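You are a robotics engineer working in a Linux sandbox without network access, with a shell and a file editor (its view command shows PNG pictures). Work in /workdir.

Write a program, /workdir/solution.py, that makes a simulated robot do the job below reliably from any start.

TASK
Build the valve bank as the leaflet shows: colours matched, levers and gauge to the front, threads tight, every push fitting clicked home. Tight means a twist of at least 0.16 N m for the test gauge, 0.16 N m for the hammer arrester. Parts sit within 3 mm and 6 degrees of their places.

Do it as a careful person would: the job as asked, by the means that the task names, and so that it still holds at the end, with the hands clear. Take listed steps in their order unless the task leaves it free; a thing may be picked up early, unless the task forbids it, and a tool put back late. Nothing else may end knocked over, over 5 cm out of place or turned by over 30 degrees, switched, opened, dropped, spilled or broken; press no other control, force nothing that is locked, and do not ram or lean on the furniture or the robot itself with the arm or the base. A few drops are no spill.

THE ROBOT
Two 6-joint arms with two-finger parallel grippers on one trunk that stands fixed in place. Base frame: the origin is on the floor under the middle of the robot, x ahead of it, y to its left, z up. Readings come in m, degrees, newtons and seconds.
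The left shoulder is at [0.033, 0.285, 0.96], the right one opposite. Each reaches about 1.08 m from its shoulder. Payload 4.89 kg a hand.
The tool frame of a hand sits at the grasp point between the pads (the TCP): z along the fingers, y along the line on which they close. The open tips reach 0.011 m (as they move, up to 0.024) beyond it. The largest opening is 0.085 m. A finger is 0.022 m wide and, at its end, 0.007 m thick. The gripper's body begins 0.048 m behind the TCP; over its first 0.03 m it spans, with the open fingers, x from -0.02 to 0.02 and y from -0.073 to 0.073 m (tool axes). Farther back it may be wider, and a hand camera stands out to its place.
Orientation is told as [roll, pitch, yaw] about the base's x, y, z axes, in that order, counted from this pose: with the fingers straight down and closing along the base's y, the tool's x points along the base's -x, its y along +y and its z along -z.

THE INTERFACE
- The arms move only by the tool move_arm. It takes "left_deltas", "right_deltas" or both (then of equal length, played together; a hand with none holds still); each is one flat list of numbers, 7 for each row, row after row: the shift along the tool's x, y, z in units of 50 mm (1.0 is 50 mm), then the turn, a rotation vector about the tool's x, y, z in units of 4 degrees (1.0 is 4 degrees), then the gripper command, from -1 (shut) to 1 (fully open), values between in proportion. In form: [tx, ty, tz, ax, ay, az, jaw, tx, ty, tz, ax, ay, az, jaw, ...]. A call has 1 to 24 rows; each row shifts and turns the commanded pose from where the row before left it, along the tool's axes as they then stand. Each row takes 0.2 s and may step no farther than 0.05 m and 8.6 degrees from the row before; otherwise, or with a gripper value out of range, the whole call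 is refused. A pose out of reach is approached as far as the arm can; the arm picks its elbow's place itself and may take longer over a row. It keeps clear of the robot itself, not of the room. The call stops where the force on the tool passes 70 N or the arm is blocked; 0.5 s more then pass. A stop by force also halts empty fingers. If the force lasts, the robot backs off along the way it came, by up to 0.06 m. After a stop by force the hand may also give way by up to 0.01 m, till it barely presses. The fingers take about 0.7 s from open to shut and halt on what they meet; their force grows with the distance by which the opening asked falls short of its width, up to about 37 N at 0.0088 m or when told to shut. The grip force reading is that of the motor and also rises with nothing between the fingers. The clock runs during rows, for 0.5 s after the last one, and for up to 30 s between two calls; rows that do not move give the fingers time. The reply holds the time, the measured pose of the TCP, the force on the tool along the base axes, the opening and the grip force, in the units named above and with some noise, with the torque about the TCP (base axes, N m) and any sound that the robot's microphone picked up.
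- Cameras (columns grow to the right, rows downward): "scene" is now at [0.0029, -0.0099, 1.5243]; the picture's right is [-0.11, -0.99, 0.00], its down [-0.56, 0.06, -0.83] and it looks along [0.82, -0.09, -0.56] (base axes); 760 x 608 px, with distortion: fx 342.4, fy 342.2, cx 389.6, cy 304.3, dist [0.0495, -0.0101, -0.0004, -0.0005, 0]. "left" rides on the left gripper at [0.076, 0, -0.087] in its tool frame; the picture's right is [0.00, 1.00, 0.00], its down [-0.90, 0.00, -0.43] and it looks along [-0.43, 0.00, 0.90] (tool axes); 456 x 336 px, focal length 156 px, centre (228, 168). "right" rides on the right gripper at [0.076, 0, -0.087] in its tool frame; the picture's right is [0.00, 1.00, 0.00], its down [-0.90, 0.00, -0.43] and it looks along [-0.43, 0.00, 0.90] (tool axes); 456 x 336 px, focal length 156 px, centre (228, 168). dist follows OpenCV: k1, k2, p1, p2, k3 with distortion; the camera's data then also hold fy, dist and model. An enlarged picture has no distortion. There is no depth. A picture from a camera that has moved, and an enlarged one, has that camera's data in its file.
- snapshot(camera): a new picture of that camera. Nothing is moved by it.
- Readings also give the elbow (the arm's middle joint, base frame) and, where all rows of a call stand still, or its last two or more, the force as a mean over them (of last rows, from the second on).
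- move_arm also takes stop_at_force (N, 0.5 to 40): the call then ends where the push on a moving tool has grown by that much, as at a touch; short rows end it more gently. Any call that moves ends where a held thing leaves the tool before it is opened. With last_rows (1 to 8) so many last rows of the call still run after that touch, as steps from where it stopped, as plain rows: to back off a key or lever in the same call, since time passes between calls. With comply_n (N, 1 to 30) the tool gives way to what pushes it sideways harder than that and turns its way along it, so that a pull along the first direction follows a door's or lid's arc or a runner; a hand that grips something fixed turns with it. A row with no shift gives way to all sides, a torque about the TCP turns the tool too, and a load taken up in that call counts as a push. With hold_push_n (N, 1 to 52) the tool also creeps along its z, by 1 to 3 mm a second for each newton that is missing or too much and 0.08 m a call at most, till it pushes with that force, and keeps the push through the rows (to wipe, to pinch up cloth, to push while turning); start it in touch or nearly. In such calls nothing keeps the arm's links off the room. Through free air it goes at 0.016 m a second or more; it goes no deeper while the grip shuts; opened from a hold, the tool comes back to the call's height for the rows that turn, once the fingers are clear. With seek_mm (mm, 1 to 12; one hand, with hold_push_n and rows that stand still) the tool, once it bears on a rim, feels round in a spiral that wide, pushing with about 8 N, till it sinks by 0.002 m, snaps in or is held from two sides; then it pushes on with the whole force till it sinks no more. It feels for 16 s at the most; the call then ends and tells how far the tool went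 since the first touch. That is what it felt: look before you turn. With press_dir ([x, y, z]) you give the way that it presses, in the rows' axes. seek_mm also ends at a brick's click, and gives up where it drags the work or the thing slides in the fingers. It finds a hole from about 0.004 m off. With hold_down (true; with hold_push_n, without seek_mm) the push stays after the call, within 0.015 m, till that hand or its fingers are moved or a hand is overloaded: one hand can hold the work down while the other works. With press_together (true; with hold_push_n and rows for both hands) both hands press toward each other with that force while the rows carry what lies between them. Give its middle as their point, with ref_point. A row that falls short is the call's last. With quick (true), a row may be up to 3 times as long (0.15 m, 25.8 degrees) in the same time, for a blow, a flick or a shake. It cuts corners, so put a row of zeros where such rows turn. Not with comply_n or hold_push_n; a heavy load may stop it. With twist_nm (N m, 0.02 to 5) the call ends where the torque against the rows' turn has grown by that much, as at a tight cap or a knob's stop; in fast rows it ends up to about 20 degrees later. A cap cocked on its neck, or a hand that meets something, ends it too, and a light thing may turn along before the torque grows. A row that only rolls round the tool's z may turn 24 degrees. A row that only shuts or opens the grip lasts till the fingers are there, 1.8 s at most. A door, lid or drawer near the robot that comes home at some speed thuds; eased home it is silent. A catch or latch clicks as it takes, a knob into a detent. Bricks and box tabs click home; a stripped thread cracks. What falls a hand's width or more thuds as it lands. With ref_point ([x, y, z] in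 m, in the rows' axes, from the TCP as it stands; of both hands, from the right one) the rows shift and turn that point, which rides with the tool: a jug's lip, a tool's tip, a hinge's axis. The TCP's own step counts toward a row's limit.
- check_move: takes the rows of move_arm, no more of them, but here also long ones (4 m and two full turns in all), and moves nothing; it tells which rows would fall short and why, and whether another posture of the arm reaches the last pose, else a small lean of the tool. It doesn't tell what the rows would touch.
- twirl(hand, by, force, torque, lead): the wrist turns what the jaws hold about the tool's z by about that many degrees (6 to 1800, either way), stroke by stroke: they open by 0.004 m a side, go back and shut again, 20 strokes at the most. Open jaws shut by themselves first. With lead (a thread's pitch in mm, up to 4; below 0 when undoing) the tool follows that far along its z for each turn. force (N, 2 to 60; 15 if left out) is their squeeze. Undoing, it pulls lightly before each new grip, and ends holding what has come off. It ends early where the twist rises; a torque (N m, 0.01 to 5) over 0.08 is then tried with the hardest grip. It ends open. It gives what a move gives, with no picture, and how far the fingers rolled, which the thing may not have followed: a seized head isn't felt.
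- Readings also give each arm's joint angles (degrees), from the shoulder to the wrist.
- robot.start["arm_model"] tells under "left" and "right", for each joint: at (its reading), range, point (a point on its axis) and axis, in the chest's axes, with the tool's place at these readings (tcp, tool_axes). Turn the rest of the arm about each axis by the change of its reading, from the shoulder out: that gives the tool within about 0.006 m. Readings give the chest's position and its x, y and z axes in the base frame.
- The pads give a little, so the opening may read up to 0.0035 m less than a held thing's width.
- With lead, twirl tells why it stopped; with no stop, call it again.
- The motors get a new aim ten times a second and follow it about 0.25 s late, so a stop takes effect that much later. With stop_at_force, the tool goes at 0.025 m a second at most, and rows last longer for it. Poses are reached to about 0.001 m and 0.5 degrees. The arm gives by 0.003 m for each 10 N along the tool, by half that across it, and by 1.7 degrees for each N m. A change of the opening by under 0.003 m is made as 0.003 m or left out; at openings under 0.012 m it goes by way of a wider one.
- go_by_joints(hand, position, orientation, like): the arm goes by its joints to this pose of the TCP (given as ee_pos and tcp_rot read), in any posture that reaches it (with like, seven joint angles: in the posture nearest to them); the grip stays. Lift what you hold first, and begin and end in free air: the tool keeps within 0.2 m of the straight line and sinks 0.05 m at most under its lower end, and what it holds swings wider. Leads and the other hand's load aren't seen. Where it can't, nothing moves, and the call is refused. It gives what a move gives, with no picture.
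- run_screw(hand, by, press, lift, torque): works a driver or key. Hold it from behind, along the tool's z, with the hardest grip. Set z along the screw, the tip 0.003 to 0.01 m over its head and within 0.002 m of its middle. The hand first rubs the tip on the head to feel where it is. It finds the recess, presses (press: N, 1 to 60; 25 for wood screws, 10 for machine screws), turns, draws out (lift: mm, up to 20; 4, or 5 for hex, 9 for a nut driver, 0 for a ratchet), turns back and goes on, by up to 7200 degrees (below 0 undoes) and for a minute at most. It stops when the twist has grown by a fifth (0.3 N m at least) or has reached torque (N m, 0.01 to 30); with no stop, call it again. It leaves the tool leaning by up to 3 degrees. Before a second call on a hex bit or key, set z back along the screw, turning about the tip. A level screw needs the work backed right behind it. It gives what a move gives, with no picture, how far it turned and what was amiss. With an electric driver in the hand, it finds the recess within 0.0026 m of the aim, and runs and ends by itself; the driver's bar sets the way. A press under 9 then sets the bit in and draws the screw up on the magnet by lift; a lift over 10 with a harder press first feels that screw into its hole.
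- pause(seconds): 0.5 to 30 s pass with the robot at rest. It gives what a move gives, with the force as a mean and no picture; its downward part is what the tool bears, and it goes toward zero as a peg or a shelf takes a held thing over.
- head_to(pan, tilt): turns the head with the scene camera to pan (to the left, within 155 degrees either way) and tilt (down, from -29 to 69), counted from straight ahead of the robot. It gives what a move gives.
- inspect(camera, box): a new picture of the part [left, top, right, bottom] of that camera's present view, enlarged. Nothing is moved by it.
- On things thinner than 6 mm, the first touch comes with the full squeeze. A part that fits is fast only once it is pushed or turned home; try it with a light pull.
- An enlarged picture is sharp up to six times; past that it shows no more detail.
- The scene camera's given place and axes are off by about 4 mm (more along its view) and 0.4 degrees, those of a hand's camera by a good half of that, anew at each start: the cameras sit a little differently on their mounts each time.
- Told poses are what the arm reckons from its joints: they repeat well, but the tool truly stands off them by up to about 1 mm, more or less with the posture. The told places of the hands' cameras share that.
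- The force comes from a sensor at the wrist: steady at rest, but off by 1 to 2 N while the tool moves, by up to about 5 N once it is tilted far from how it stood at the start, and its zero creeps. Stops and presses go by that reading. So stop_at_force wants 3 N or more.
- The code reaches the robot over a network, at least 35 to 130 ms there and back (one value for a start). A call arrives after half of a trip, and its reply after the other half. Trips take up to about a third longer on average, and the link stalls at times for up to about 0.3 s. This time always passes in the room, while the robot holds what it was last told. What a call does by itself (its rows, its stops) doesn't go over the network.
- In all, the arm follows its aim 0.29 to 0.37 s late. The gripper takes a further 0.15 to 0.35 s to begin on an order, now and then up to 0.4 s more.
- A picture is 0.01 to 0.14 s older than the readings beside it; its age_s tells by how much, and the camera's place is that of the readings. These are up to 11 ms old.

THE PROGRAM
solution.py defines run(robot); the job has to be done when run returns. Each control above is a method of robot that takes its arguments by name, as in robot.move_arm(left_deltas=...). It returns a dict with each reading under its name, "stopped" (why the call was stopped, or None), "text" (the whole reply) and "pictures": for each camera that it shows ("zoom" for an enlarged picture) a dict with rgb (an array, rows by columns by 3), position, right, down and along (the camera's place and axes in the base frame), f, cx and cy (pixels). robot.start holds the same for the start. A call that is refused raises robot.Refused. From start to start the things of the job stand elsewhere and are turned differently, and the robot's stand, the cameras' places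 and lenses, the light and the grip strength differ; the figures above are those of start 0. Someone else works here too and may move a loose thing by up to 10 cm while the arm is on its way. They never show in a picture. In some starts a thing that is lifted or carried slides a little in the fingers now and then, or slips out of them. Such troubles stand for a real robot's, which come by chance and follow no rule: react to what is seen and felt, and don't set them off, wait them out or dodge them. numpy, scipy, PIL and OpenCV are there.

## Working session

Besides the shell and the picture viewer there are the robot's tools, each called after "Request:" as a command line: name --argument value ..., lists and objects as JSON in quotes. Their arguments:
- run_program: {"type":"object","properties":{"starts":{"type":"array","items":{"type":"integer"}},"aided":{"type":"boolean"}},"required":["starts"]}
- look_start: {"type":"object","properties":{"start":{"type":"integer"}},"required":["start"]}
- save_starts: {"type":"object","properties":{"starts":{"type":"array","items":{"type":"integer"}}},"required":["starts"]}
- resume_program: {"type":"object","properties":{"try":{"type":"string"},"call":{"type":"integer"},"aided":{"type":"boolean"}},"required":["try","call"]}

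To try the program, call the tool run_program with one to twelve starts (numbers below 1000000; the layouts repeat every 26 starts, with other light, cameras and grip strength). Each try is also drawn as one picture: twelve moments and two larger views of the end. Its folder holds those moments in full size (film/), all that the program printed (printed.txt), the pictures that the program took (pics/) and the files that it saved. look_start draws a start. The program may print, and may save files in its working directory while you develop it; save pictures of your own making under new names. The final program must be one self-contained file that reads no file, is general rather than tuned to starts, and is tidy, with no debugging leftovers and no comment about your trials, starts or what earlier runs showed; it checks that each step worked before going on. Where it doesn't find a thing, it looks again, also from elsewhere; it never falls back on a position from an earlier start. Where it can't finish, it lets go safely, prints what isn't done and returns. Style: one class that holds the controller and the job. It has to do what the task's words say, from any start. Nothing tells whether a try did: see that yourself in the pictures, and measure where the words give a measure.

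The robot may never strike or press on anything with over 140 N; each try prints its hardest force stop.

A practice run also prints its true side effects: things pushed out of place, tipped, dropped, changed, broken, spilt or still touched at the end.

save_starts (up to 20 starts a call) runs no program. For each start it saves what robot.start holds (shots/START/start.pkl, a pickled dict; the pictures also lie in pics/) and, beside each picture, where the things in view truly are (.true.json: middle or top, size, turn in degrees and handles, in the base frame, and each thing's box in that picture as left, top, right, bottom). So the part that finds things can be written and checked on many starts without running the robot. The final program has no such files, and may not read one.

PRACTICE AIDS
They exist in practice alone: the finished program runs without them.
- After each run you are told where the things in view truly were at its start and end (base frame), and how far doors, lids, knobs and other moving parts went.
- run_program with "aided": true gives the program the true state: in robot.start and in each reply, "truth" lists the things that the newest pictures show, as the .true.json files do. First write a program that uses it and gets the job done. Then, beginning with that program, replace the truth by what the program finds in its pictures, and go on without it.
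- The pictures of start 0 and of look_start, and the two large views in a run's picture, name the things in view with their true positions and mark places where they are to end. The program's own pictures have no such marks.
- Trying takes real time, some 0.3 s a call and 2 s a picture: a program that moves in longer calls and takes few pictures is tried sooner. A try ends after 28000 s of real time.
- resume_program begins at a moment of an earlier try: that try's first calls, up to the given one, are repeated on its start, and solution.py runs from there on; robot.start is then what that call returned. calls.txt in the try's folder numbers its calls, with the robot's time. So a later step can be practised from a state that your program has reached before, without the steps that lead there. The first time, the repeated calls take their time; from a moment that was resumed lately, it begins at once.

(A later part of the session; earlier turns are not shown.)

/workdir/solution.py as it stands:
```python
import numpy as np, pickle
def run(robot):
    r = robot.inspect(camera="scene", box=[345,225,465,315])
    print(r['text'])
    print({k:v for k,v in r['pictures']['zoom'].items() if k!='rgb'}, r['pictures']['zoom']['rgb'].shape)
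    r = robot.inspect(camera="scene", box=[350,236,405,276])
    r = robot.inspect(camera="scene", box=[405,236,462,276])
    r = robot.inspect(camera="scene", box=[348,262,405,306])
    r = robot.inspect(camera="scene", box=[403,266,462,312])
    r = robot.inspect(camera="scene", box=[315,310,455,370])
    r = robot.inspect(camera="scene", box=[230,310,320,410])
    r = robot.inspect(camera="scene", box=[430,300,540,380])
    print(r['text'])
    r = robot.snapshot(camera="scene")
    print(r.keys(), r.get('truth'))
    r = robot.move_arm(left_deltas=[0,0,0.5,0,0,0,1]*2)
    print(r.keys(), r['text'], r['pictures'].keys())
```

Request:
run_program --starts '[1]' --aided true

```text
start 1: the program ran to its end; ended at 2 s after 10 calls; force stops 0; side effects: none; picture: runs/003_start1/film.png
truly, at the start (base frame, m): collet cover middle [0.701, -0.078, 0.747], turned -138.0 degrees; collet cover middle [0.682, -0.417, 0.747], turned -148.0 degrees; collet cover middle [0.682, -0.364, 0.747], turned 66.0 degrees; collet cover middle [0.783, -0.519, 0.747], turned 31.0 degrees; red handled valve middle [0.838, 0.302, 0.782], turned -87.0 degrees; red line tube middle [0.768, 0.398, 0.791], turned -87.0 degrees; end stop middle [0.789, -0.296, 0.753], turned 30.0 degrees; blue handled valve middle [0.633, 0.308, 0.752], turned 79.0 degrees; blue line tube middle [0.907, 0.406, 0.791], turned -87.0 degrees; end stop middle [0.734, -0.287, 0.753], turned -139.0 degrees; green handled valve middle [0.901, 0.335, 0.766], turned 100.0 degrees; green line tube middle [0.698, 0.393, 0.791], turned -87.0 degrees; end stop middle [0.775, -0.38, 0.753], turned -7.0 degrees; yellow handled valve middle [0.768, 0.297, 0.782], turned -87.0 degrees;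 yellow line tube middle [0.837, 0.402, 0.791], turned -87.0 degrees; end stop middle [0.721, -0.171, 0.753], turned -117.0 degrees
truly, at the end (base frame, m): collet cover middle [0.701, -0.078, 0.747], turned -138.0 degrees; collet cover middle [0.682, -0.417, 0.747], turned -148.0 degrees; collet cover middle [0.682, -0.364, 0.747], turned 66.0 degrees; collet cover middle [0.783, -0.519, 0.747], turned 31.0 degrees; red handled valve middle [0.838, 0.302, 0.782], turned -87.0 degrees; red line tube middle [0.768, 0.398, 0.791], turned -87.0 degrees; end stop middle [0.789, -0.296, 0.753], turned 30.0 degrees; blue handled valve middle [0.633, 0.308, 0.752], turned 79.0 degrees; blue line tube middle [0.907, 0.406, 0.791], turned -87.0 degrees; end stop middle [0.734, -0.287, 0.753], turned -139.0 degrees; green handled valve middle [0.901, 0.335, 0.766], turned 100.0 degrees; green line tube middle [0.698, 0.393, 0.791], turned -87.0 degrees; end stop middle [0.775, -0.38, 0.753], turned -7.0 degrees; yellow handled valve middle [0.768, 0.297, 0.782], turned -87.0 degrees; yellow line tube middle [0.837, 0.402, 0.791], turned -87.0 degrees; end stop middle [0.721, -0.171, 0.753], turned -117.0 degrees
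3, 0.308, 0.752], 'size': [0.027, 0.038, 0.056], 'yaw': 79.0, 'tilt': 90, 'foot_top_z': [0.732, 0.771]}, {'name': 'blue line tube', 'centre': [0.907, 0.406, 0.791], 'size': [0.016, 0.015, 0.075], 'yaw': -87.0, 'tilt': 0, 'foot_top_z': [0.754, 0.829]}, {'name': 'end stop', 'centre': [0.734, -0.287, 0.753], 'size': [0.025, 0.025, 0.027], 'yaw': -139.0, 'tilt': 0, 'foot_top_z': [0.74, 0.767]}, {'name': 'green handled valve', 'centre': [0.901, 0.335, 0.766], 'size': [0.027, 0.038, 0.056], 'yaw': 100.0, 'tilt': 90, 'foot_top_z': [0.746, 0.785]}, {'name': 'green line tube', 'centre': [0.698, 0.393, 0.791], 'size': [0.016, 0.015, 0.075], 'yaw': -87.0, 'tilt': 0, 'foot_top_z': [0.754, 0.829]}, {'name': 'end stop', 'centre': [0.775, -0.38, 0.753], 'size': [0.025, 0.025, 0.027], 'yaw': -7.0, 'tilt': 0, 'foot_top_z': [0.74, 0.767]}, {'name': 'yellow handled valve', 'centre': [0.768, 0.297, 0.782], 'size': [0.027, 0.038, 0.056], 'yaw': -87.0, 'tilt': 0, 'foot_top_z': [0.754, 0.81]}, {'name': 'yellow line tube', 'centre': [0.837, 0.402, 0.791], 'size': [0.016, 0.015, 0.075], 'yaw': -87.0, 'tilt': 0, 'foot_top_z': [0.754, 0.829]}, {'name': 'end stop', 'centre': [0.721, -0.171, 0.753], 'size': [0.025, 0.025, 0.027], 'yaw': -117.0, 'tilt': 0, 'foot_top_z': [0.74, 0.767]}]
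dict_keys(['stopped', 'text', 'clock', 'left_ee_pos', 'left_tcp_rot', 'left_force', 'left_moment', 'left_gripper_width', 'left_finger_force', 'left_joint angles', 'left_elbow', 'right_ee_pos', 'right_tcp_rot', 'right_force', 'right_moment', 'right_gripper_width', 'right_finger_force', 'right_joint angles', 'right_elbow', "left joints allow a turn about the tool's z of", 'chest position', 'chest axes', 'head pan, tilt', 'truth', 'pictures']) clock: 2.3
left_ee_pos: [0.6121, 0.256, 1.019]
left_tcp_rot: [0.0, 0.1, 0.0]
left_force: [-0.4, 0.4, 0.4]
left_moment: [-0.07, -0.06, 0.01]
left_gripper_width: 0.0853
left_finger_force: 0.0
left_joint angles: [3.1, 11.6, 0.0, 95.4, 107.0, 90.0, 3.1]
left_elbow: [0.1451, 0.408, 1.3758]
right_ee_pos: [0.6393, -0.282, 1.0625]
right_tcp_rot: [0.0, 0.0, 0.0]
right_force: [0.3, 0.1, -0.1]
right_moment: [-0.01, 0.04, 0.0]
right_gripper_width: 0.0853
right_finger_force: 0.1
right_joint angles: [0.4, 12.9, 0.0, 87.4, 100.2, 90.0, 0.4]
right_elbow: [0.1541, -0.4119, 1.3739]
left joints allow a turn about the tool's z of: [170.0, -170.0]
chest position: [-0.0, 0.0, 0.9599]
chest axes: [[1.0, 0.0, 0.0], [0.0, 1.0, 0.0], [0.0, 0.0, 1.0]]
head pan, tilt: [-2.5, 35.8] dict_keys([])
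```

Request:
save_starts --starts '[13,14,15,16,17,18,19,20,21,22,23,24,25,26,27,28,29,30,31,32]'

```text
shots/13: start.pkl, pics/000_scene.true.json, pics/000_right.true.json, pics/000_left.true.json
shots/14: start.pkl, pics/000_scene.true.json, pics/000_right.true.json, pics/000_left.true.json
shots/15: start.pkl, pics/000_scene.true.json, pics/000_right.true.json, pics/000_left.true.json
shots/16: start.pkl, pics/000_scene.true.json, pics/000_right.true.json, pics/000_left.true.json
shots/17: start.pkl, pics/000_scene.true.json, pics/000_right.true.json, pics/000_left.true.json
shots/18: start.pkl, pics/000_scene.true.json, pics/000_right.true.json, pics/000_left.true.json
shots/19: start.pkl, pics/000_scene.true.json, pics/000_right.true.json, pics/000_left.true.json
shots/20: start.pkl, pics/000_scene.true.json, pics/000_right.true.json, pics/000_left.true.json
shots/21: start.pkl, pics/000_scene.true.json, pics/000_right.true.json, pics/000_left.true.json
shots/22: start.pkl, pics/000_scene.true.json, pics/000_right.true.json, pics/000_left.true.json
shots/23: start.pkl, pics/000_scene.true.json, pics/000_right.true.json, pics/000_left.true.json
shots/24: start.pkl, pics/000_scene.true.json, pics/000_right.true.json, pics/000_left.true.json
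shots/25: start.pkl, pics/000_scene.true.json, pics/000_right.true.json, pics/000_left.true.json
shots/26: start.pkl, pics/000_scene.true.json, pics/000_right.true.json, pics/000_left.true.json
shots/27: start.pkl, pics/000_scene.true.json, pics/000_right.true.json, pics/000_left.true.json
shots/28: start.pkl, pics/000_scene.true.json, pics/000_right.true.json, pics/000_left.true.json
shots/29: start.pkl, pics/000_scene.true.json, pics/000_right.true.json, pics/000_left.true.json
shots/30: start.pkl, pics/000_scene.true.json, pics/000_right.true.json, pics/000_left.true.json
shots/31: start.pkl, pics/000_scene.true.json, pics/000_right.true.json, pics/000_left.true.json
shots/32: start.pkl, pics/000_scene.true.json, pics/000_right.true.json, pics/000_left.true.json
```

```bash
cd /workdir; ls -R runs/003_start1; cat runs/003_start1/calls.txt; head -c 1500 runs/003_start1/printed.txt
```

```text
runs/003_start1:
calls.txt
film
film.png
pics
printed.txt
solution.py

runs/003_start1/film:
00_0s.png
01_0s.png
02_0s.png
03_1s.png
04_1s.png
05_1s.png
06_1s.png
07_1s.png
08_1s.png
09_2s.png
10_2s.png
11_2s.png

runs/003_start1/pics:
000_left.json
000_left.png
000_right.json
000_right.png
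000_scene.json
000_scene.png
001_zoom.json
001_zoom.png
002_zoom.json
002_zoom.png
003_zoom.json
003_zoom.png
004_zoom.json
004_zoom.png
005_zoom.json
005_zoom.png
006_zoom.json
006_zoom.png
007_zoom.json
007_zoom.png
008_zoom.json
008_zoom.png
009_scene.json
009_scene.png
1 0.1 s inspect
2 0.2 s inspect
3 0.4 s inspect
4 0.5 s inspect
5 0.6 s inspect
6 0.8 s inspect
7 0.9 s inspect
8 1.0 s inspect
9 1.2 s snapshot
10 2.3 s move_arm
6.35 times; it has an f, cx and cy of its own
{'position': array([ 0.0025, -0.004 ,  1.522 ]), 'right': array([-0.0444, -0.999 ,  0.    ]), 'down': array([-0.5841,  0.026 , -0.8112]), 'along': array([ 0.8104, -0.036 , -0.5847]), 'f': 2013.5, 'cx': 282.4, 'cy': 520.1, 'age_s': 0.085} (607, 760, 3)
7.00 times; it has an f, cx and cy of its own
dict_keys(['stopped', 'text', 'taken', 'truth', 'pictures']) [{'name': 'collet cover', 'centre': [0.701, -0.078, 0.747], 'size': [0.025, 0.025, 0.014], 'yaw': -138.0, 'tilt': 0, 'foot_top_z': [0.74, 0.754]}, {'name': 'collet cover', 'centre': [0.682, -0.417, 0.747], 'size': [0.025, 0.025, 0.014], 'yaw': -148.0, 'tilt': 0, 'foot_top_z': [0.74, 0.754]}, {'name': 'collet cover', 'centre': [0.682, -0.364, 0.747], 'size': [0.025, 0.025, 0.014], 'yaw': 66.0, 'tilt': 0, 'foot_top_z': [0.74, 0.754]}, {'name': 'collet cover', 'centre': [0.783, -0.519, 0.747], 'size': [0.025, 0.025, 0.014], 'yaw': 31.0, 'tilt': 0, 'foot_top_z': [0.74, 0.754]}, {'name': 'red handled valve', 'centre': [0.838, 0.302, 0.782], 'size': [0.027, 0.038, 0.056], 'yaw': -87.0, 'tilt': 0, 'foot_top_z': [0.754, 0.81]}, {'name': 'red line tube', 'centre': [0.768, 0.398, 0.791], 'size': [0.016, 0.015, 0.075], 'yaw': -87.0, 'tilt': 0, 'foot_top_z': [0.754, 0.829]}, {'name': 'end stop', 'centre': [0.789, -0.296, 0.753], 'size': [0.025, 0.025, 0.027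], 'yaw': 30.0, 'tilt': 0, 'foot_top_z': [0.74, 0.767]}, {'name': 'blue handled valve', 'centre': [0.633, 0.308, 0.752], 'size': [0.027,
```

View /workdir/runs/003_start1/pics/001_zoom.png

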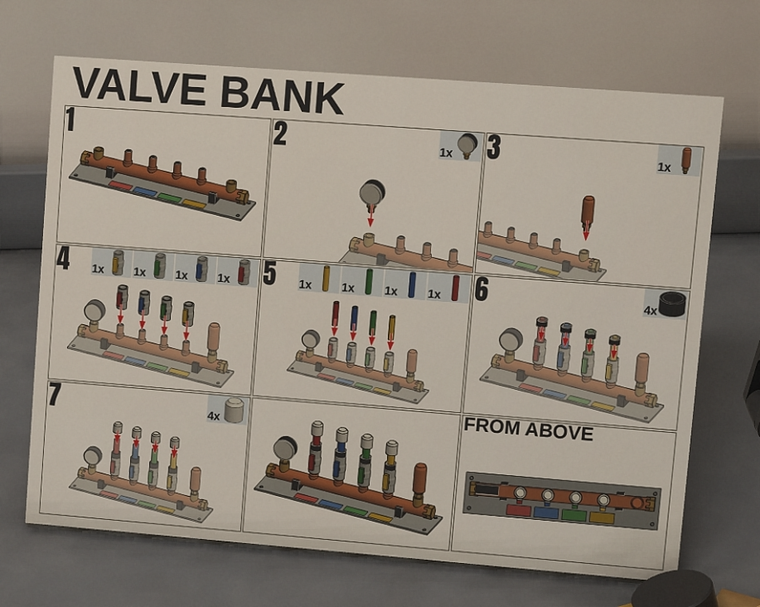

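View /workdir/runs/003_start1/pics/006_zoom.png

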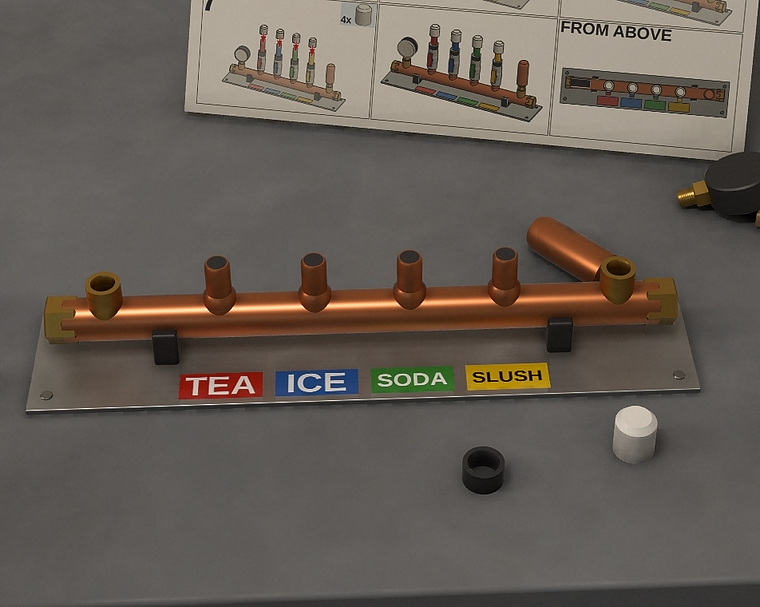

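View /workdir/runs/003_start1/pics/007_zoom.png

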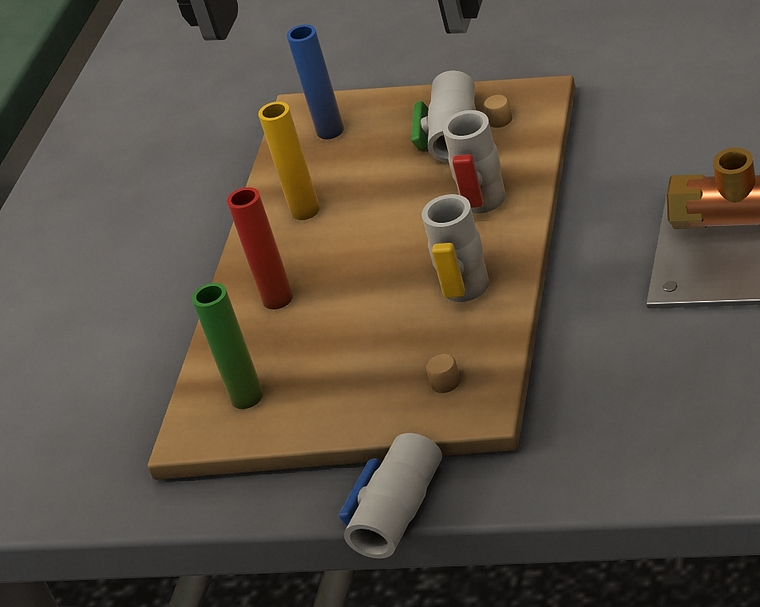

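View /workdir/runs/003_start1/pics/008_zoom.png

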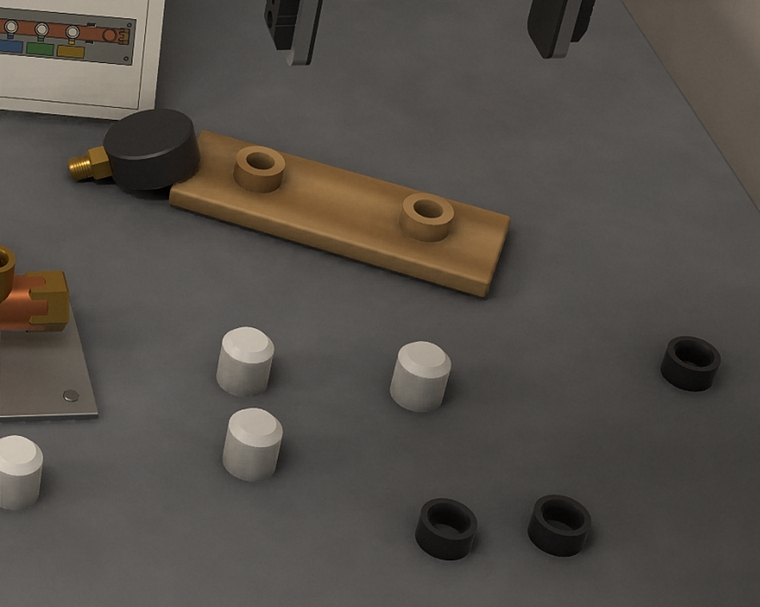

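View /workdir/runs/003_start1/film.png

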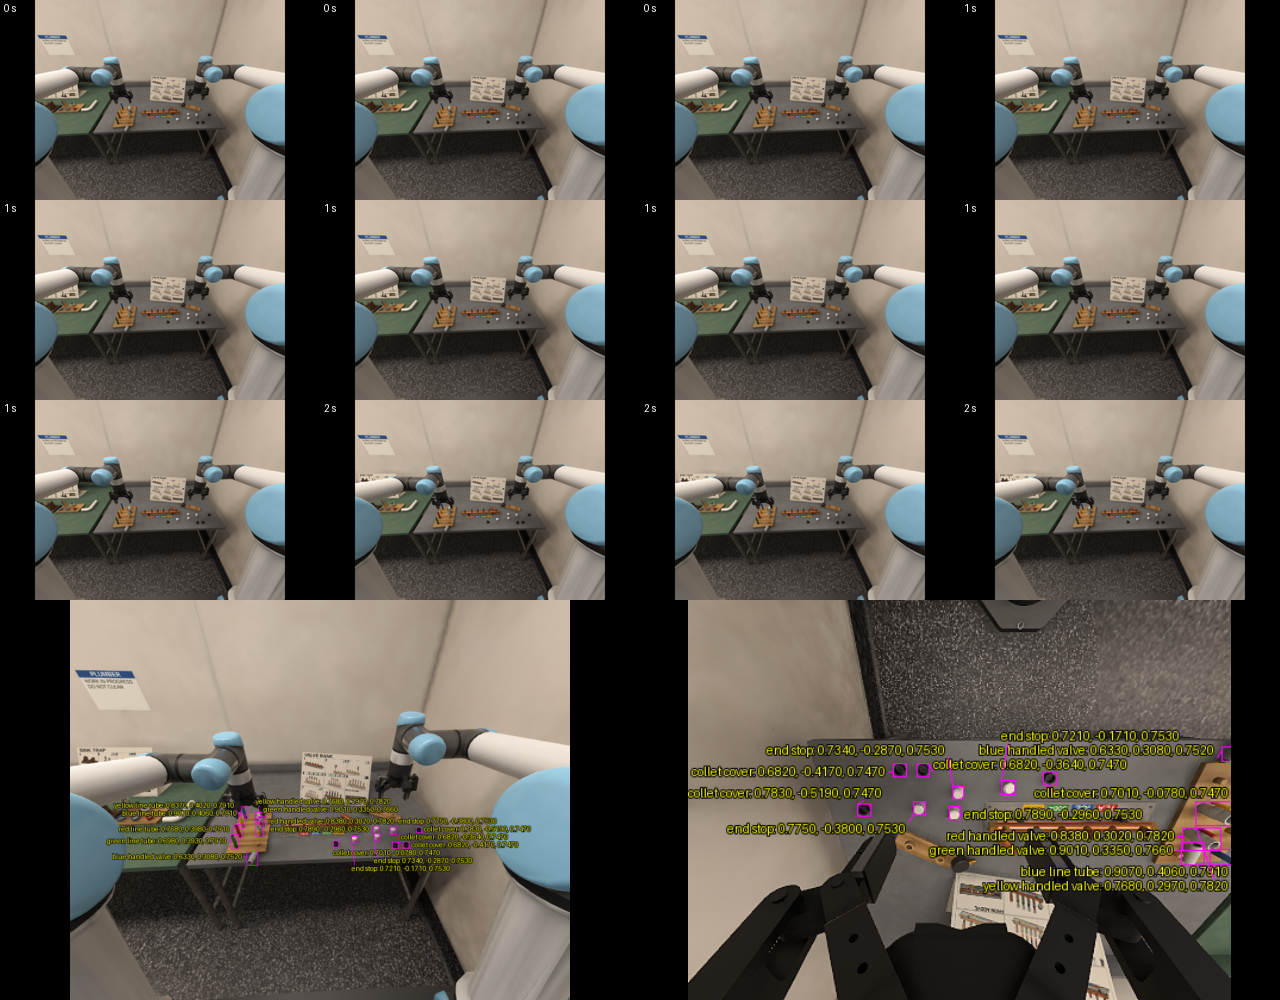

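```bash
cd /workdir; python3 -c "
import cv2, numpy as np
ims=[cv2.imread(f'runs/003_start1/pics/00{i}_zoom.png') for i in (2,3,4,5)]
print([i.shape for i in ims])
ims=[cv2.resize(i,(900,720),interpolation=cv2.INTER_CUBIC) for i in ims]
cv2.imwrite('pics/m.png',np.vstack([np.hstack(ims[:2]),np.hstack(ims[2:])]))
"; cat runs/003_start1/pics/002_zoom.json
```

```text
[(607, 760, 3), (607, 760, 3), (607, 760, 3), (607, 760, 3)]
{"position": [0.0025, -0.0039, 1.522], "right": [-0.0444, -0.999, 0.0], "down": [-0.5841, 0.0259, -0.8112], "along": [0.8104, -0.036, -0.5847], "f": 4395.2, "cx": 547.1, "cy": 971.5, "age_s": 0.092}
```

View /workdir/pics/m.png

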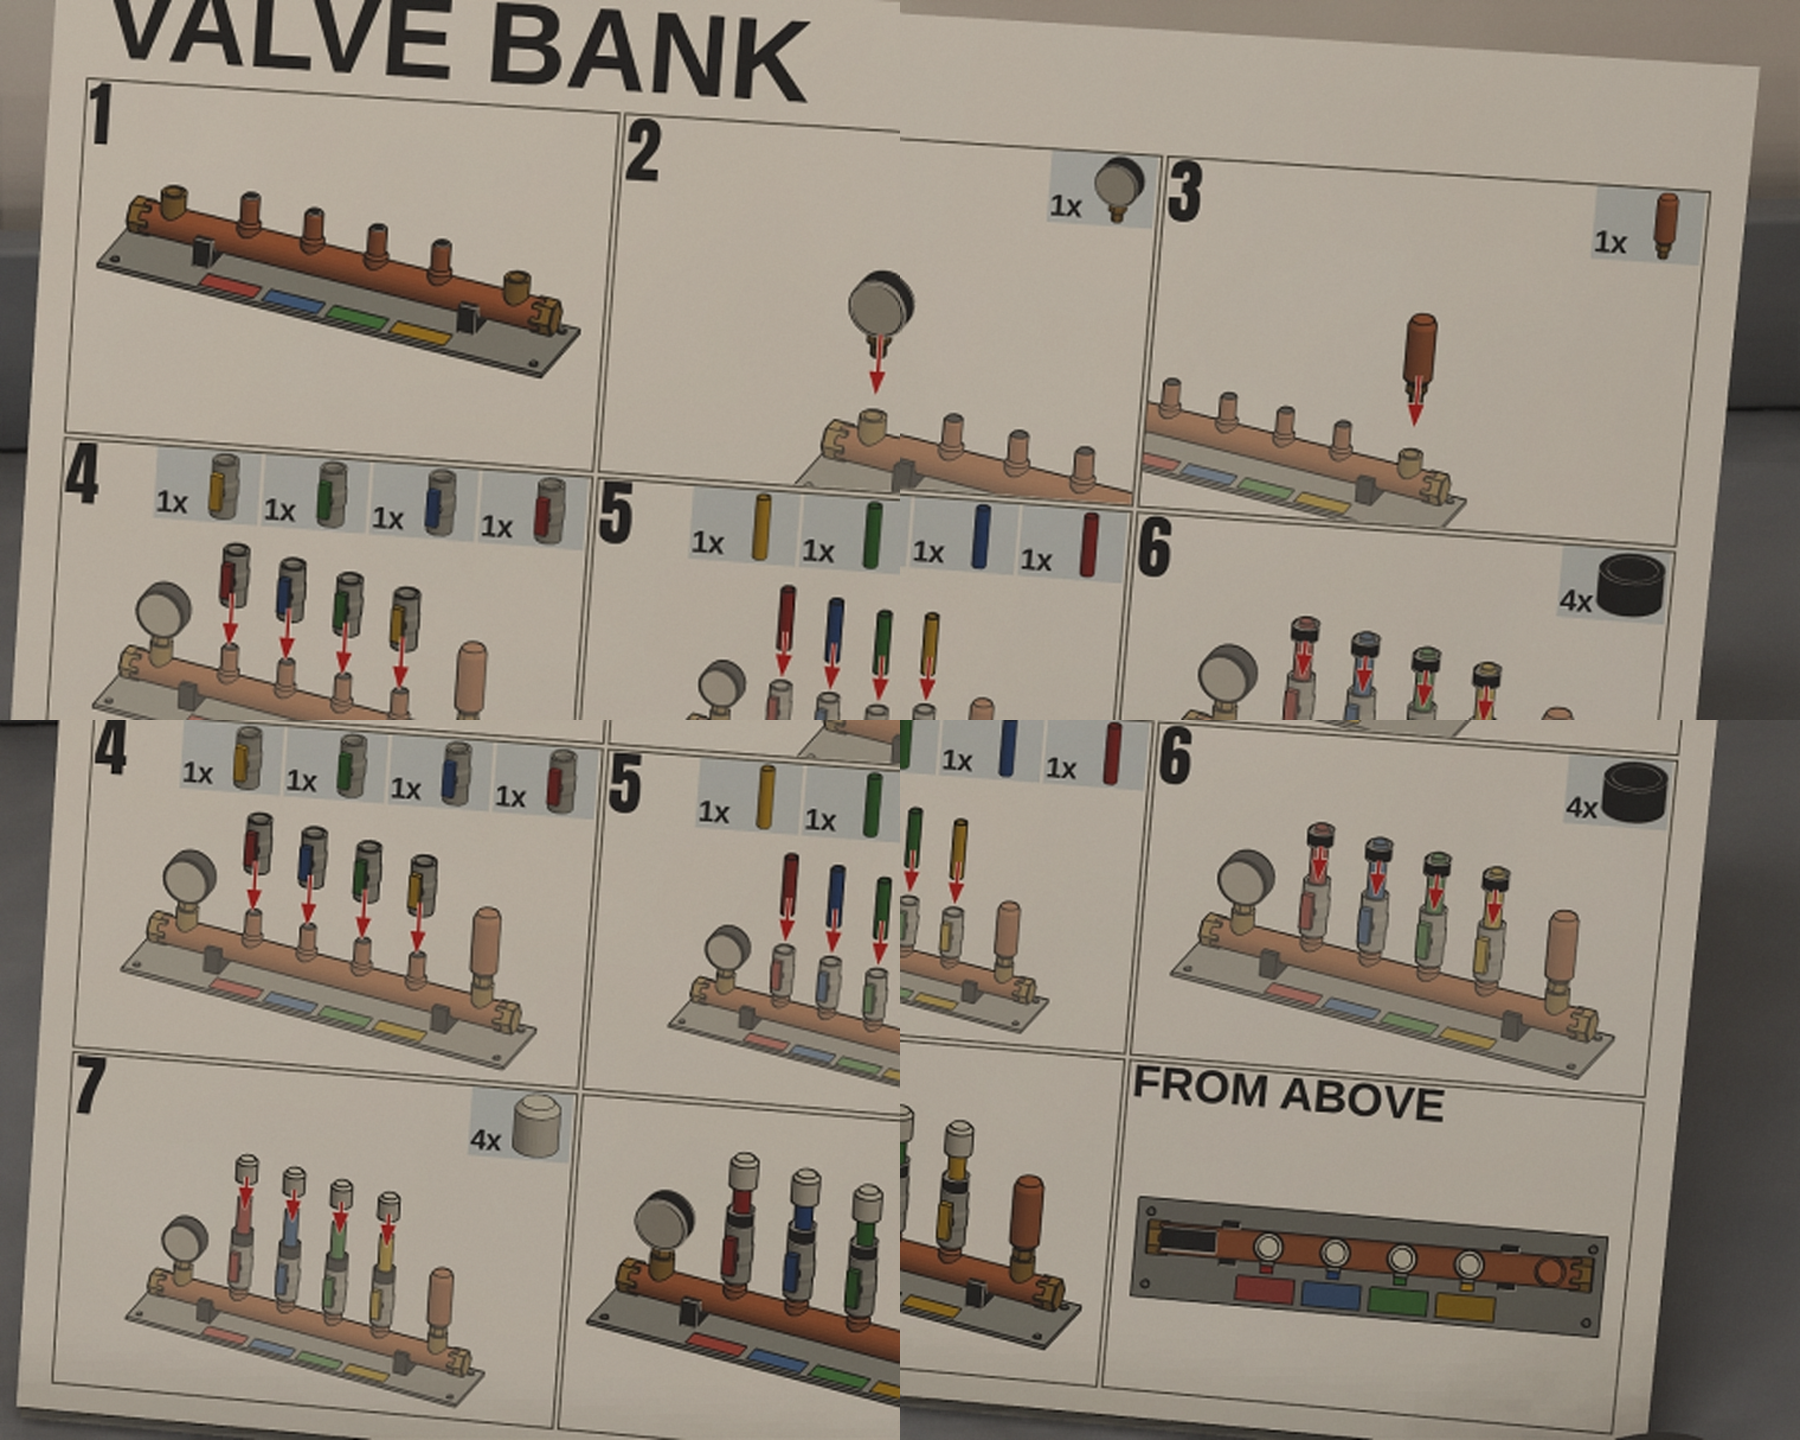

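```bash
cd /workdir; python3 -c "
import pickle, numpy as np, cv2
ims=[]
for s in range(12,28):
    d=pickle.load(open(f'shots/{s}/start.pkl','rb'))
    p=d['pictures']['scene']
    P=np.array([0.8,-0.08,0.75])-p['position']
    u=p['cx']+p['f']*(P@p['right'])/(P@p['along']); v=p['cy']+p['f']*(P@p['down'])/(P@p['along'])
    u=int(u);v=int(v)
    im=p['rgb'][v-90:v+80,u-200:u+200]
    im=cv2.resize(im,None,fx=1.6,fy=1.6,interpolation=cv2.INTER_CUBIC)
    cv2.putText(im,str(s),(5,20),0,0.7,(255,0,0),2)
    ims.append(im)
    print(s,d['left_ee_pos'],d['right_ee_pos'],d['head pan, tilt'],d['pictures']['scene']['f'],d['pictures']['left']['f'])
m=np.vstack([np.hstack(ims[i*3:i*3+3]) for i in range(5)])
cv2.imwrite('pics/m.png',m[:,:,::-1])
"
python3 -c "
import json
for s in list(range(26))+[26,27,28]:
    th={}
    for c in ['scene','left','right']:
        for t in json.load(open(f'shots/{s}/pics/000_{c}.true.json'))['things']:
            th[(t['name'],tuple(t['centre']))]=t
    print('---',s,len(th))
    for k in sorted(th):
        t=th[k]
        if t['tilt']>3 or 'gauge' in t['name'] or 'arrest' in t['name'] or t['name']=='green line tube': print('  ',t['name'],t['centre'],t['size'],t['yaw'],t['tilt'],t['foot_top_z'])
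"
```

```text
12 [0.558, 0.2648, 1.0793] [0.6297, -0.2879, 1.1001] [2.2, 37.3] 346.4 156.3
13 [0.65, 0.3334, 1.0071] [0.6123, -0.2436, 1.0117] [-0.7, 42.6] 334.9 156.3
14 [0.5714, 0.2057, 1.0547] [0.6435, -0.2619, 1.0816] [-6.7, 43.3] 343.0 156.3
15 [0.4913, 0.27, 1.1142] [0.4949, -0.2638, 1.068] [2.0, 38.7] 304.4 156.3
16 [0.6845, 0.3257, 1.0263] [0.5767, -0.27, 1.1108] [2.5, 38.2] 356.2 156.3
17 [0.6781, 0.2805, 1.0172] [0.657, -0.3676, 1.1008] [-3.6, 43.8] 314.8 156.3
18 [0.4199, 0.5704, 1.1335] [0.6119, -0.3393, 1.0848] [-5.7, 45.0] 352.3 156.3
19 [0.5573, 0.3458, 1.0901] [0.612, -0.187, 1.0591] [-4.5, 45.9] 320.1 156.3
20 [0.5378, 0.1595, 1.0584] [0.6496, -0.2842, 1.0178] [-8.3, 37.0] 357.1 156.3
21 [0.6617, 0.2971, 1.1004] [0.5227, -0.2019, 1.0759] [2.3, 44.4] 341.6 156.3
22 [0.6179, 0.3866, 1.0331] [0.5848, -0.1378, 1.0729] [2.2, 46.7] 377.8 156.3
23 [0.5282, 0.1874, 1.0476] [0.6241, -0.2838, 1.0462] [-3.0, 43.2] 289.1 156.3
24 [0.5415, 0.145, 1.0948] [0.6956, -0.3596, 1.0357] [-2.8, 45.9] 278.6 156.3
25 [0.5354, 0.1649, 1.1114] [0.5233, -0.2876, 1.0228] [-0.1, 42.9] 279.6 156.3
26 [0.5793, 0.1965, 1.1143] [0.5353, -0.1663, 1.0105] [-2.4, 44.2] 358.0 156.3
27 [0.6428, 0.232, 1.0406] [0.5955, -0.3025, 1.056] [-2.5, 44.6] 324.9 156.3
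--- 0 16
   green line tube [0.688, 0.424, 0.791] [0.016, 0.015, 0.075] -92.0 0 [0.754, 0.829]
   red handled valve [0.799, 0.338, 0.766] [0.027, 0.038, 0.056] 131.0 90 [0.746, 0.785]
--- 1 16
   blue handled valve [0.633, 0.308, 0.752] [0.027, 0.038, 0.056] 79.0 90 [0.732, 0.771]
   green handled valve [0.901, 0.335, 0.766] [0.027, 0.038, 0.056] 100.0 90 [0.746, 0.785]
   green line tube [0.698, 0.393, 0.791] [0.016, 0.015, 0.075] -87.0 0 [0.754, 0.829]
--- 2 16
   green line tube [0.74, 0.501, 0.791] [0.016, 0.015, 0.075] -82.0 0 [0.754, 0.829]
--- 3 16
   blue handled valve [0.743, 0.159, 0.759] [0.027, 0.038, 0.056] -148.0 109 [0.732, 0.786]
   green handled valve [0.986, 0.155, 0.766] [0.027, 0.038, 0.056] -159.0 90 [0.746, 0.785]
   green line tube [0.803, 0.28, 0.791] [0.016, 0.015, 0.075] -91.0 0 [0.754, 0.829]
--- 4 16
   blue handled valve [0.768, 0.203, 0.766] [0.027, 0.038, 0.056] 148.0 90 [0.746, 0.785]
   green line tube [0.798, 0.296, 0.791] [0.016, 0.015, 0.075] -87.0 0 [0.754, 0.829]
   test gauge [0.894, -0.338, 0.751] [0.05, 0.022, 0.071] -176.0 90 [0.74, 0.762]
--- 5 16
   blue handled valve [0.664, 0.404, 0.755] [0.027, 0.038, 0.056] 175.0 90 [0.736, 0.775]
   green line tube [0.735, 0.484, 0.791] [0.016, 0.015, 0.075] -102.0 0 [0.754, 0.829]
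--- 6 16
   blue handled valve [0.648, 0.213, 0.752] [0.027, 0.038, 0.056] 8.0 90 [0.732, 0.771]
   green handled valve [0.971, 0.248, 0.766] [0.027, 0.038, 0.056] 146.0 90 [0.749, 0.783]
   green line tube [0.815, 0.376, 0.791] [0.016, 0.015, 0.075] -99.0 0 [0.754, 0.829]
   yellow handled valve [0.843, 0.241, 0.766] [0.027, 0.038, 0.056] -158.0 90 [0.746, 0.785]
--- 7 16
   green line tube [0.725, 0.324, 0.791] [0.016, 0.015, 0.075] -98.0 0 [0.754, 0.829]
   yellow handled valve [0.754, 0.192, 0.766] [0.027, 0.038, 0.056] -156.0 90 [0.746, 0.785]
--- 8 16
   blue handled valve [0.671, 0.358, 0.752] [0.027, 0.038, 0.056] -170.0 90 [0.732, 0.771]
   green line tube [0.799, 0.49, 0.791] [0.016, 0.015, 0.075] -85.0 0 [0.754, 0.829]
   yellow handled valve [0.897, 0.372, 0.766] [0.027, 0.038, 0.056] -46.0 90 [0.746, 0.785]
--- 9 16
   green handled valve [0.964, 0.303, 0.766] [0.027, 0.038, 0.056] 137.0 90 [0.746, 0.785]
   green line tube [0.8, 0.421, 0.791] [0.016, 0.015, 0.075] -101.0 0 [0.754, 0.829]
--- 10 16
   blue handled valve [0.745, 0.166, 0.766] [0.027, 0.038, 0.056] 61.0 90 [0.746, 0.785]
   green line tube [0.781, 0.263, 0.791] [0.016, 0.015, 0.075] -91.0 0 [0.754, 0.829]
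--- 11 16
   blue handled valve [0.755, 0.27, 0.766] [0.027, 0.038, 0.056] 8.0 90 [0.746, 0.785]
   green line tube [0.758, 0.396, 0.791] [0.016, 0.015, 0.075] -85.0 0 [0.754, 0.829]
--- 12 16
   blue handled valve [0.701, 0.291, 0.766] [0.027, 0.038, 0.056] 103.0 90 [0.746, 0.785]
   green line tube [0.733, 0.366, 0.791] [0.016, 0.015, 0.075] -96.0 0 [0.754, 0.829]
--- 13 16
   blue handled valve [0.633, 0.326, 0.752] [0.027, 0.038, 0.056] -104.0 90 [0.732, 0.771]
   green line tube [0.814, 0.486, 0.791] [0.016, 0.015, 0.075] -105.0 0 [0.754, 0.829]
   red handled valve [0.916, 0.379, 0.766] [0.027, 0.038, 0.056] -73.0 90 [0.746, 0.785]
--- 14 16
   blue handled valve [0.663, 0.19, 0.752] [0.027, 0.038, 0.056] 7.0 90 [0.732, 0.771]
   green line tube [0.709, 0.301, 0.791] [0.016, 0.015, 0.075] -82.0 0 [0.754, 0.829]
--- 15 16
   blue handled valve [0.656, 0.372, 0.766] [0.027, 0.038, 0.056] 121.0 90 [0.746, 0.785]
   green handled valve [0.864, 0.339, 0.766] [0.027, 0.038, 0.056] -51.0 90 [0.746, 0.785]
   green line tube [0.683, 0.449, 0.791] [0.016, 0.015, 0.075] -92.0 0 [0.754, 0.829]
   red handled valve [0.793, 0.349, 0.767] [0.027, 0.038, 0.056] -24.0 90 [0.753, 0.782]
--- 16 16
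   blue handled valve [0.654, 0.271, 0.755] [0.027, 0.038, 0.056] -161.0 90 [0.736, 0.774]
   green handled valve [0.908, 0.352, 0.766] [0.027, 0.038, 0.056] 76.0 90 [0.746, 0.785]
   green line tube [0.693, 0.384, 0.791] [0.016, 0.015, 0.075] -81.0 0 [0.754, 0.829]
--- 17 16
   green line tube [0.724, 0.368, 0.791] [0.016, 0.015, 0.075] -98.0 0 [0.754, 0.829]
--- 18 16
   green line tube [0.765, 0.417, 0.791] [0.016, 0.015, 0.075] -104.0 0 [0.754, 0.829]
--- 19 16
   blue handled valve [0.631, 0.357, 0.752] [0.027, 0.038, 0.056] 60.0 90 [0.732, 0.771]
   green line tube [0.709, 0.421, 0.791] [0.016, 0.015, 0.075] -98.0 0 [0.754, 0.829]
--- 20 16
   blue handled valve [0.709, 0.266, 0.752] [0.027, 0.038, 0.056] -150.0 90 [0.732, 0.771]
   green line tube [0.753, 0.395, 0.791] [0.016, 0.015, 0.075] -79.0 0 [0.754, 0.829]
--- 21 16
   blue handled valve [0.644, 0.369, 0.752] [0.027, 0.038, 0.056] 145.0 90 [0.733, 0.771]
   green line tube [0.722, 0.433, 0.791] [0.016, 0.015, 0.075] -99.0 0 [0.754, 0.829]
--- 22 16
   blue handled valve [0.743, 0.372, 0.766] [0.027, 0.038, 0.056] 5.0 90 [0.746, 0.785]
   green line tube [0.744, 0.463, 0.791] [0.016, 0.015, 0.075] -70.0 0 [0.754, 0.829]
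   red handled valve [0.877, 0.416, 0.766] [0.027, 0.038, 0.056] 164.0 90 [0.746, 0.785]
--- 23 16
   blue handled valve [0.748, 0.304, 0.766] [0.027, 0.038, 0.056] 21.0 90 [0.746, 0.785]
   green line tube [0.745, 0.381, 0.791] [0.016, 0.015, 0.075] -103.0 0 [0.754, 0.829]
   red handled valve [0.848, 0.279, 0.767] [0.027, 0.038, 0.056] -102.0 90 [0.751, 0.782]
--- 24 16
   blue handled valve [0.657, 0.321, 0.759] [0.027, 0.038, 0.056] -154.0 109 [0.731, 0.787]
   green line tube [0.734, 0.422, 0.791] [0.016, 0.015, 0.075] -101.0 0 [0.754, 0.829]
   test gauge [0.898, -0.293, 0.762] [0.05, 0.022, 0.071] -154.0 110 [0.738, 0.787]
--- 25 16
   blue handled valve [0.766, 0.32, 0.766] [0.027, 0.038, 0.056] 93.0 90 [0.746, 0.785]
   green line tube [0.748, 0.383, 0.791] [0.016, 0.015, 0.075] -71.0 0 [0.754, 0.829]
--- 26 16
   green line tube [0.688, 0.424, 0.791] [0.016, 0.015, 0.075] -92.0 0 [0.754, 0.829]
   red handled valve [0.799, 0.338, 0.766] [0.027, 0.038, 0.056] 131.0 90 [0.746, 0.785]
--- 27 16
   blue handled valve [0.633, 0.308, 0.752] [0.027, 0.038, 0.056] 79.0 90 [0.732, 0.771]
   green handled valve [0.901, 0.335, 0.766] [0.027, 0.038, 0.056] 100.0 90 [0.746, 0.785]
   green line tube [0.698, 0.393, 0.791] [0.016, 0.015, 0.075] -87.0 0 [0.754, 0.829]
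--- 28 16
   green line tube [0.74, 0.501, 0.791] [0.016, 0.015, 0.075] -82.0 0 [0.754, 0.829]
```

View /workdir/pics/m.png

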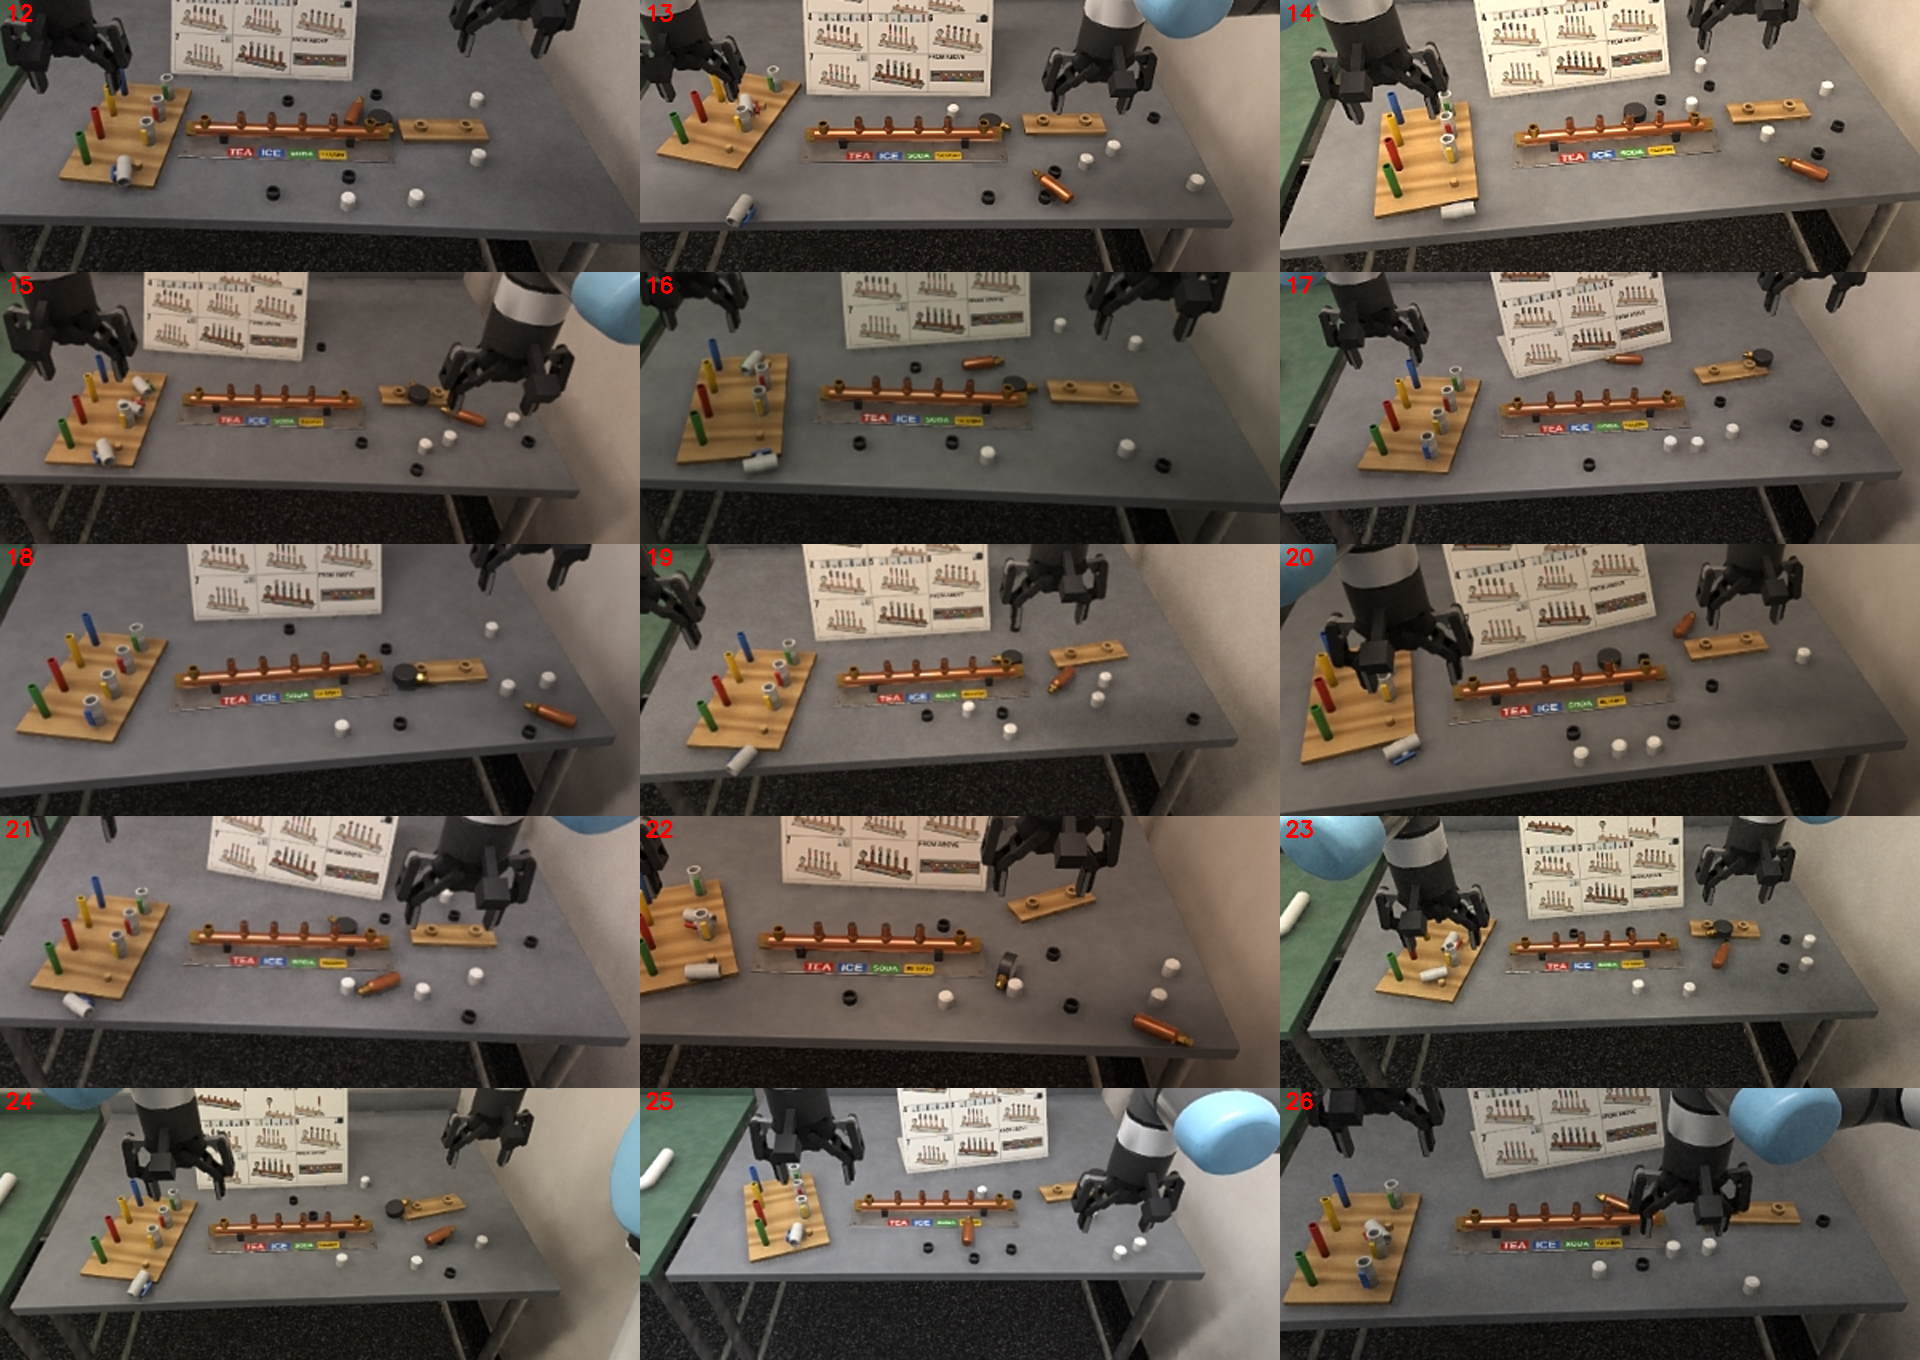

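```bash
mkdir -p /workdir/dev /workdir/data; cd /workdir; cat > dev/base0.py <<'EOF'
import numpy as np, pickle, time, os
from scipy.spatial.transform import Rotation as Rot
R0 = np.diag([-1., 1., -1.])
def rpy(r,p,y): return Rot.from_euler('xyz',[r,p,y],degrees=True).as_matrix()@R0
class C:
    def __init__(s, robot):
        s.robot=robot; s.r=robot.start
        s.jaw={'left':1.0,'right':1.0}
    def pose(s,h):
        return np.array(s.r[h+'_ee_pos']), rpy(*s.r[h+'_tcp_rot'])
    def rows(s,h,p,R,n=None,jaw=None,step=0.045,ang=8.0):
        p0,Ra=s.pose(h)
        rv=Rot.from_matrix(Ra.T@R).as_rotvec()
        m=max(1,int(np.ceil(max(np.linalg.norm(p-p0)/step,np.degrees(np.linalg.norm(rv))/ang))))
        if n is None: return m
        out=[]
        for i in range(n):
            Ri=Ra@Rot.from_rotvec(rv*i/n).as_matrix()
            out.append(list(Ri.T@(p-p0)/n/0.05)+list(np.degrees(rv)/n/4)+[s.jaw[h]])
        return out
    def go(s,step=0.045,ang=8.0,opts={},**T):
        T={h:(np.array(p,float),R) for h,(p,R) in T.items()}
        n=max(s.rows(h,*T[h],step=step,ang=ang) for h in T)
        rows={h:s.rows(h,*T[h],n=n) for h in T}
        for i in range(0,n,24):
            s.r=s.robot.move_arm(**{h+'_deltas':[float(x) for r in rows[h][i:i+24] for x in r] for h in T},**opts)
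            if s.r['stopped']: print('stopped',s.r['stopped']); break
        return s.r
    def grip(s,h,j,n=1):
        s.jaw[h]=j
        s.r=s.robot.move_arm(**{h+'_deltas':[0,0,0,0,0,0,j]*n}); return s.r
def project(pic,P):
    d=np.asarray(P,float)-pic['position']
    x=d@pic['right']/(d@pic['along']); y=d@pic['down']/(d@pic['along'])
    if 'dist' in pic:
        k1,k2,p1,p2,k3=pic['dist']; r2=x*x+y*y; g=1+k1*r2+k2*r2*r2+k3*r2**3
        x,y=x*g+2*p1*x*y+p2*(r2+2*x*x), y*g+p1*(r2+2*y*y)+2*p2*x*y
    return np.stack([pic['cx']+pic['f']*x, pic['cy']+pic.get('fy',pic['f'])*y],-1)
EOF
cat dev/base0.py > solution.py; cat >> solution.py <<'EOF'
def run(robot):
    c=C(robot); t0=time.time()
    c.go(left=([0.45,0.42,1.30],R0),right=([0.45,-0.40,1.30],R0))
    print(c.r['text'], time.time()-t0)
    r=robot.head_to(pan=-4,tilt=43)
    r=robot.snapshot(camera='scene'); sc=r['pictures']['scene']
    out={'scene':sc,'truth':r.get('truth'),'zooms':[]}
    for P in [(0.82,0.36,0.76),(0.82,0.05,0.76),(0.82,-0.2,0.76),(0.82,-0.47,0.76)]:
        u,v=project(sc,P)
        w=sc['f']*0.40/2
        r=robot.inspect(camera='scene',box=[int(u-w),int(v-w*.8),int(u+w),int(v+w*.8)])
        out['zooms'].append((r['pictures']['zoom'],r.get('truth')))
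        print(time.time()-t0,[t['name'] for t in r.get('truth') or []])
    pickle.dump(out,open('survey.pkl','wb'))
    print(os.getcwd(), os.cpu_count())
EOF
```

```text
(no output)
```

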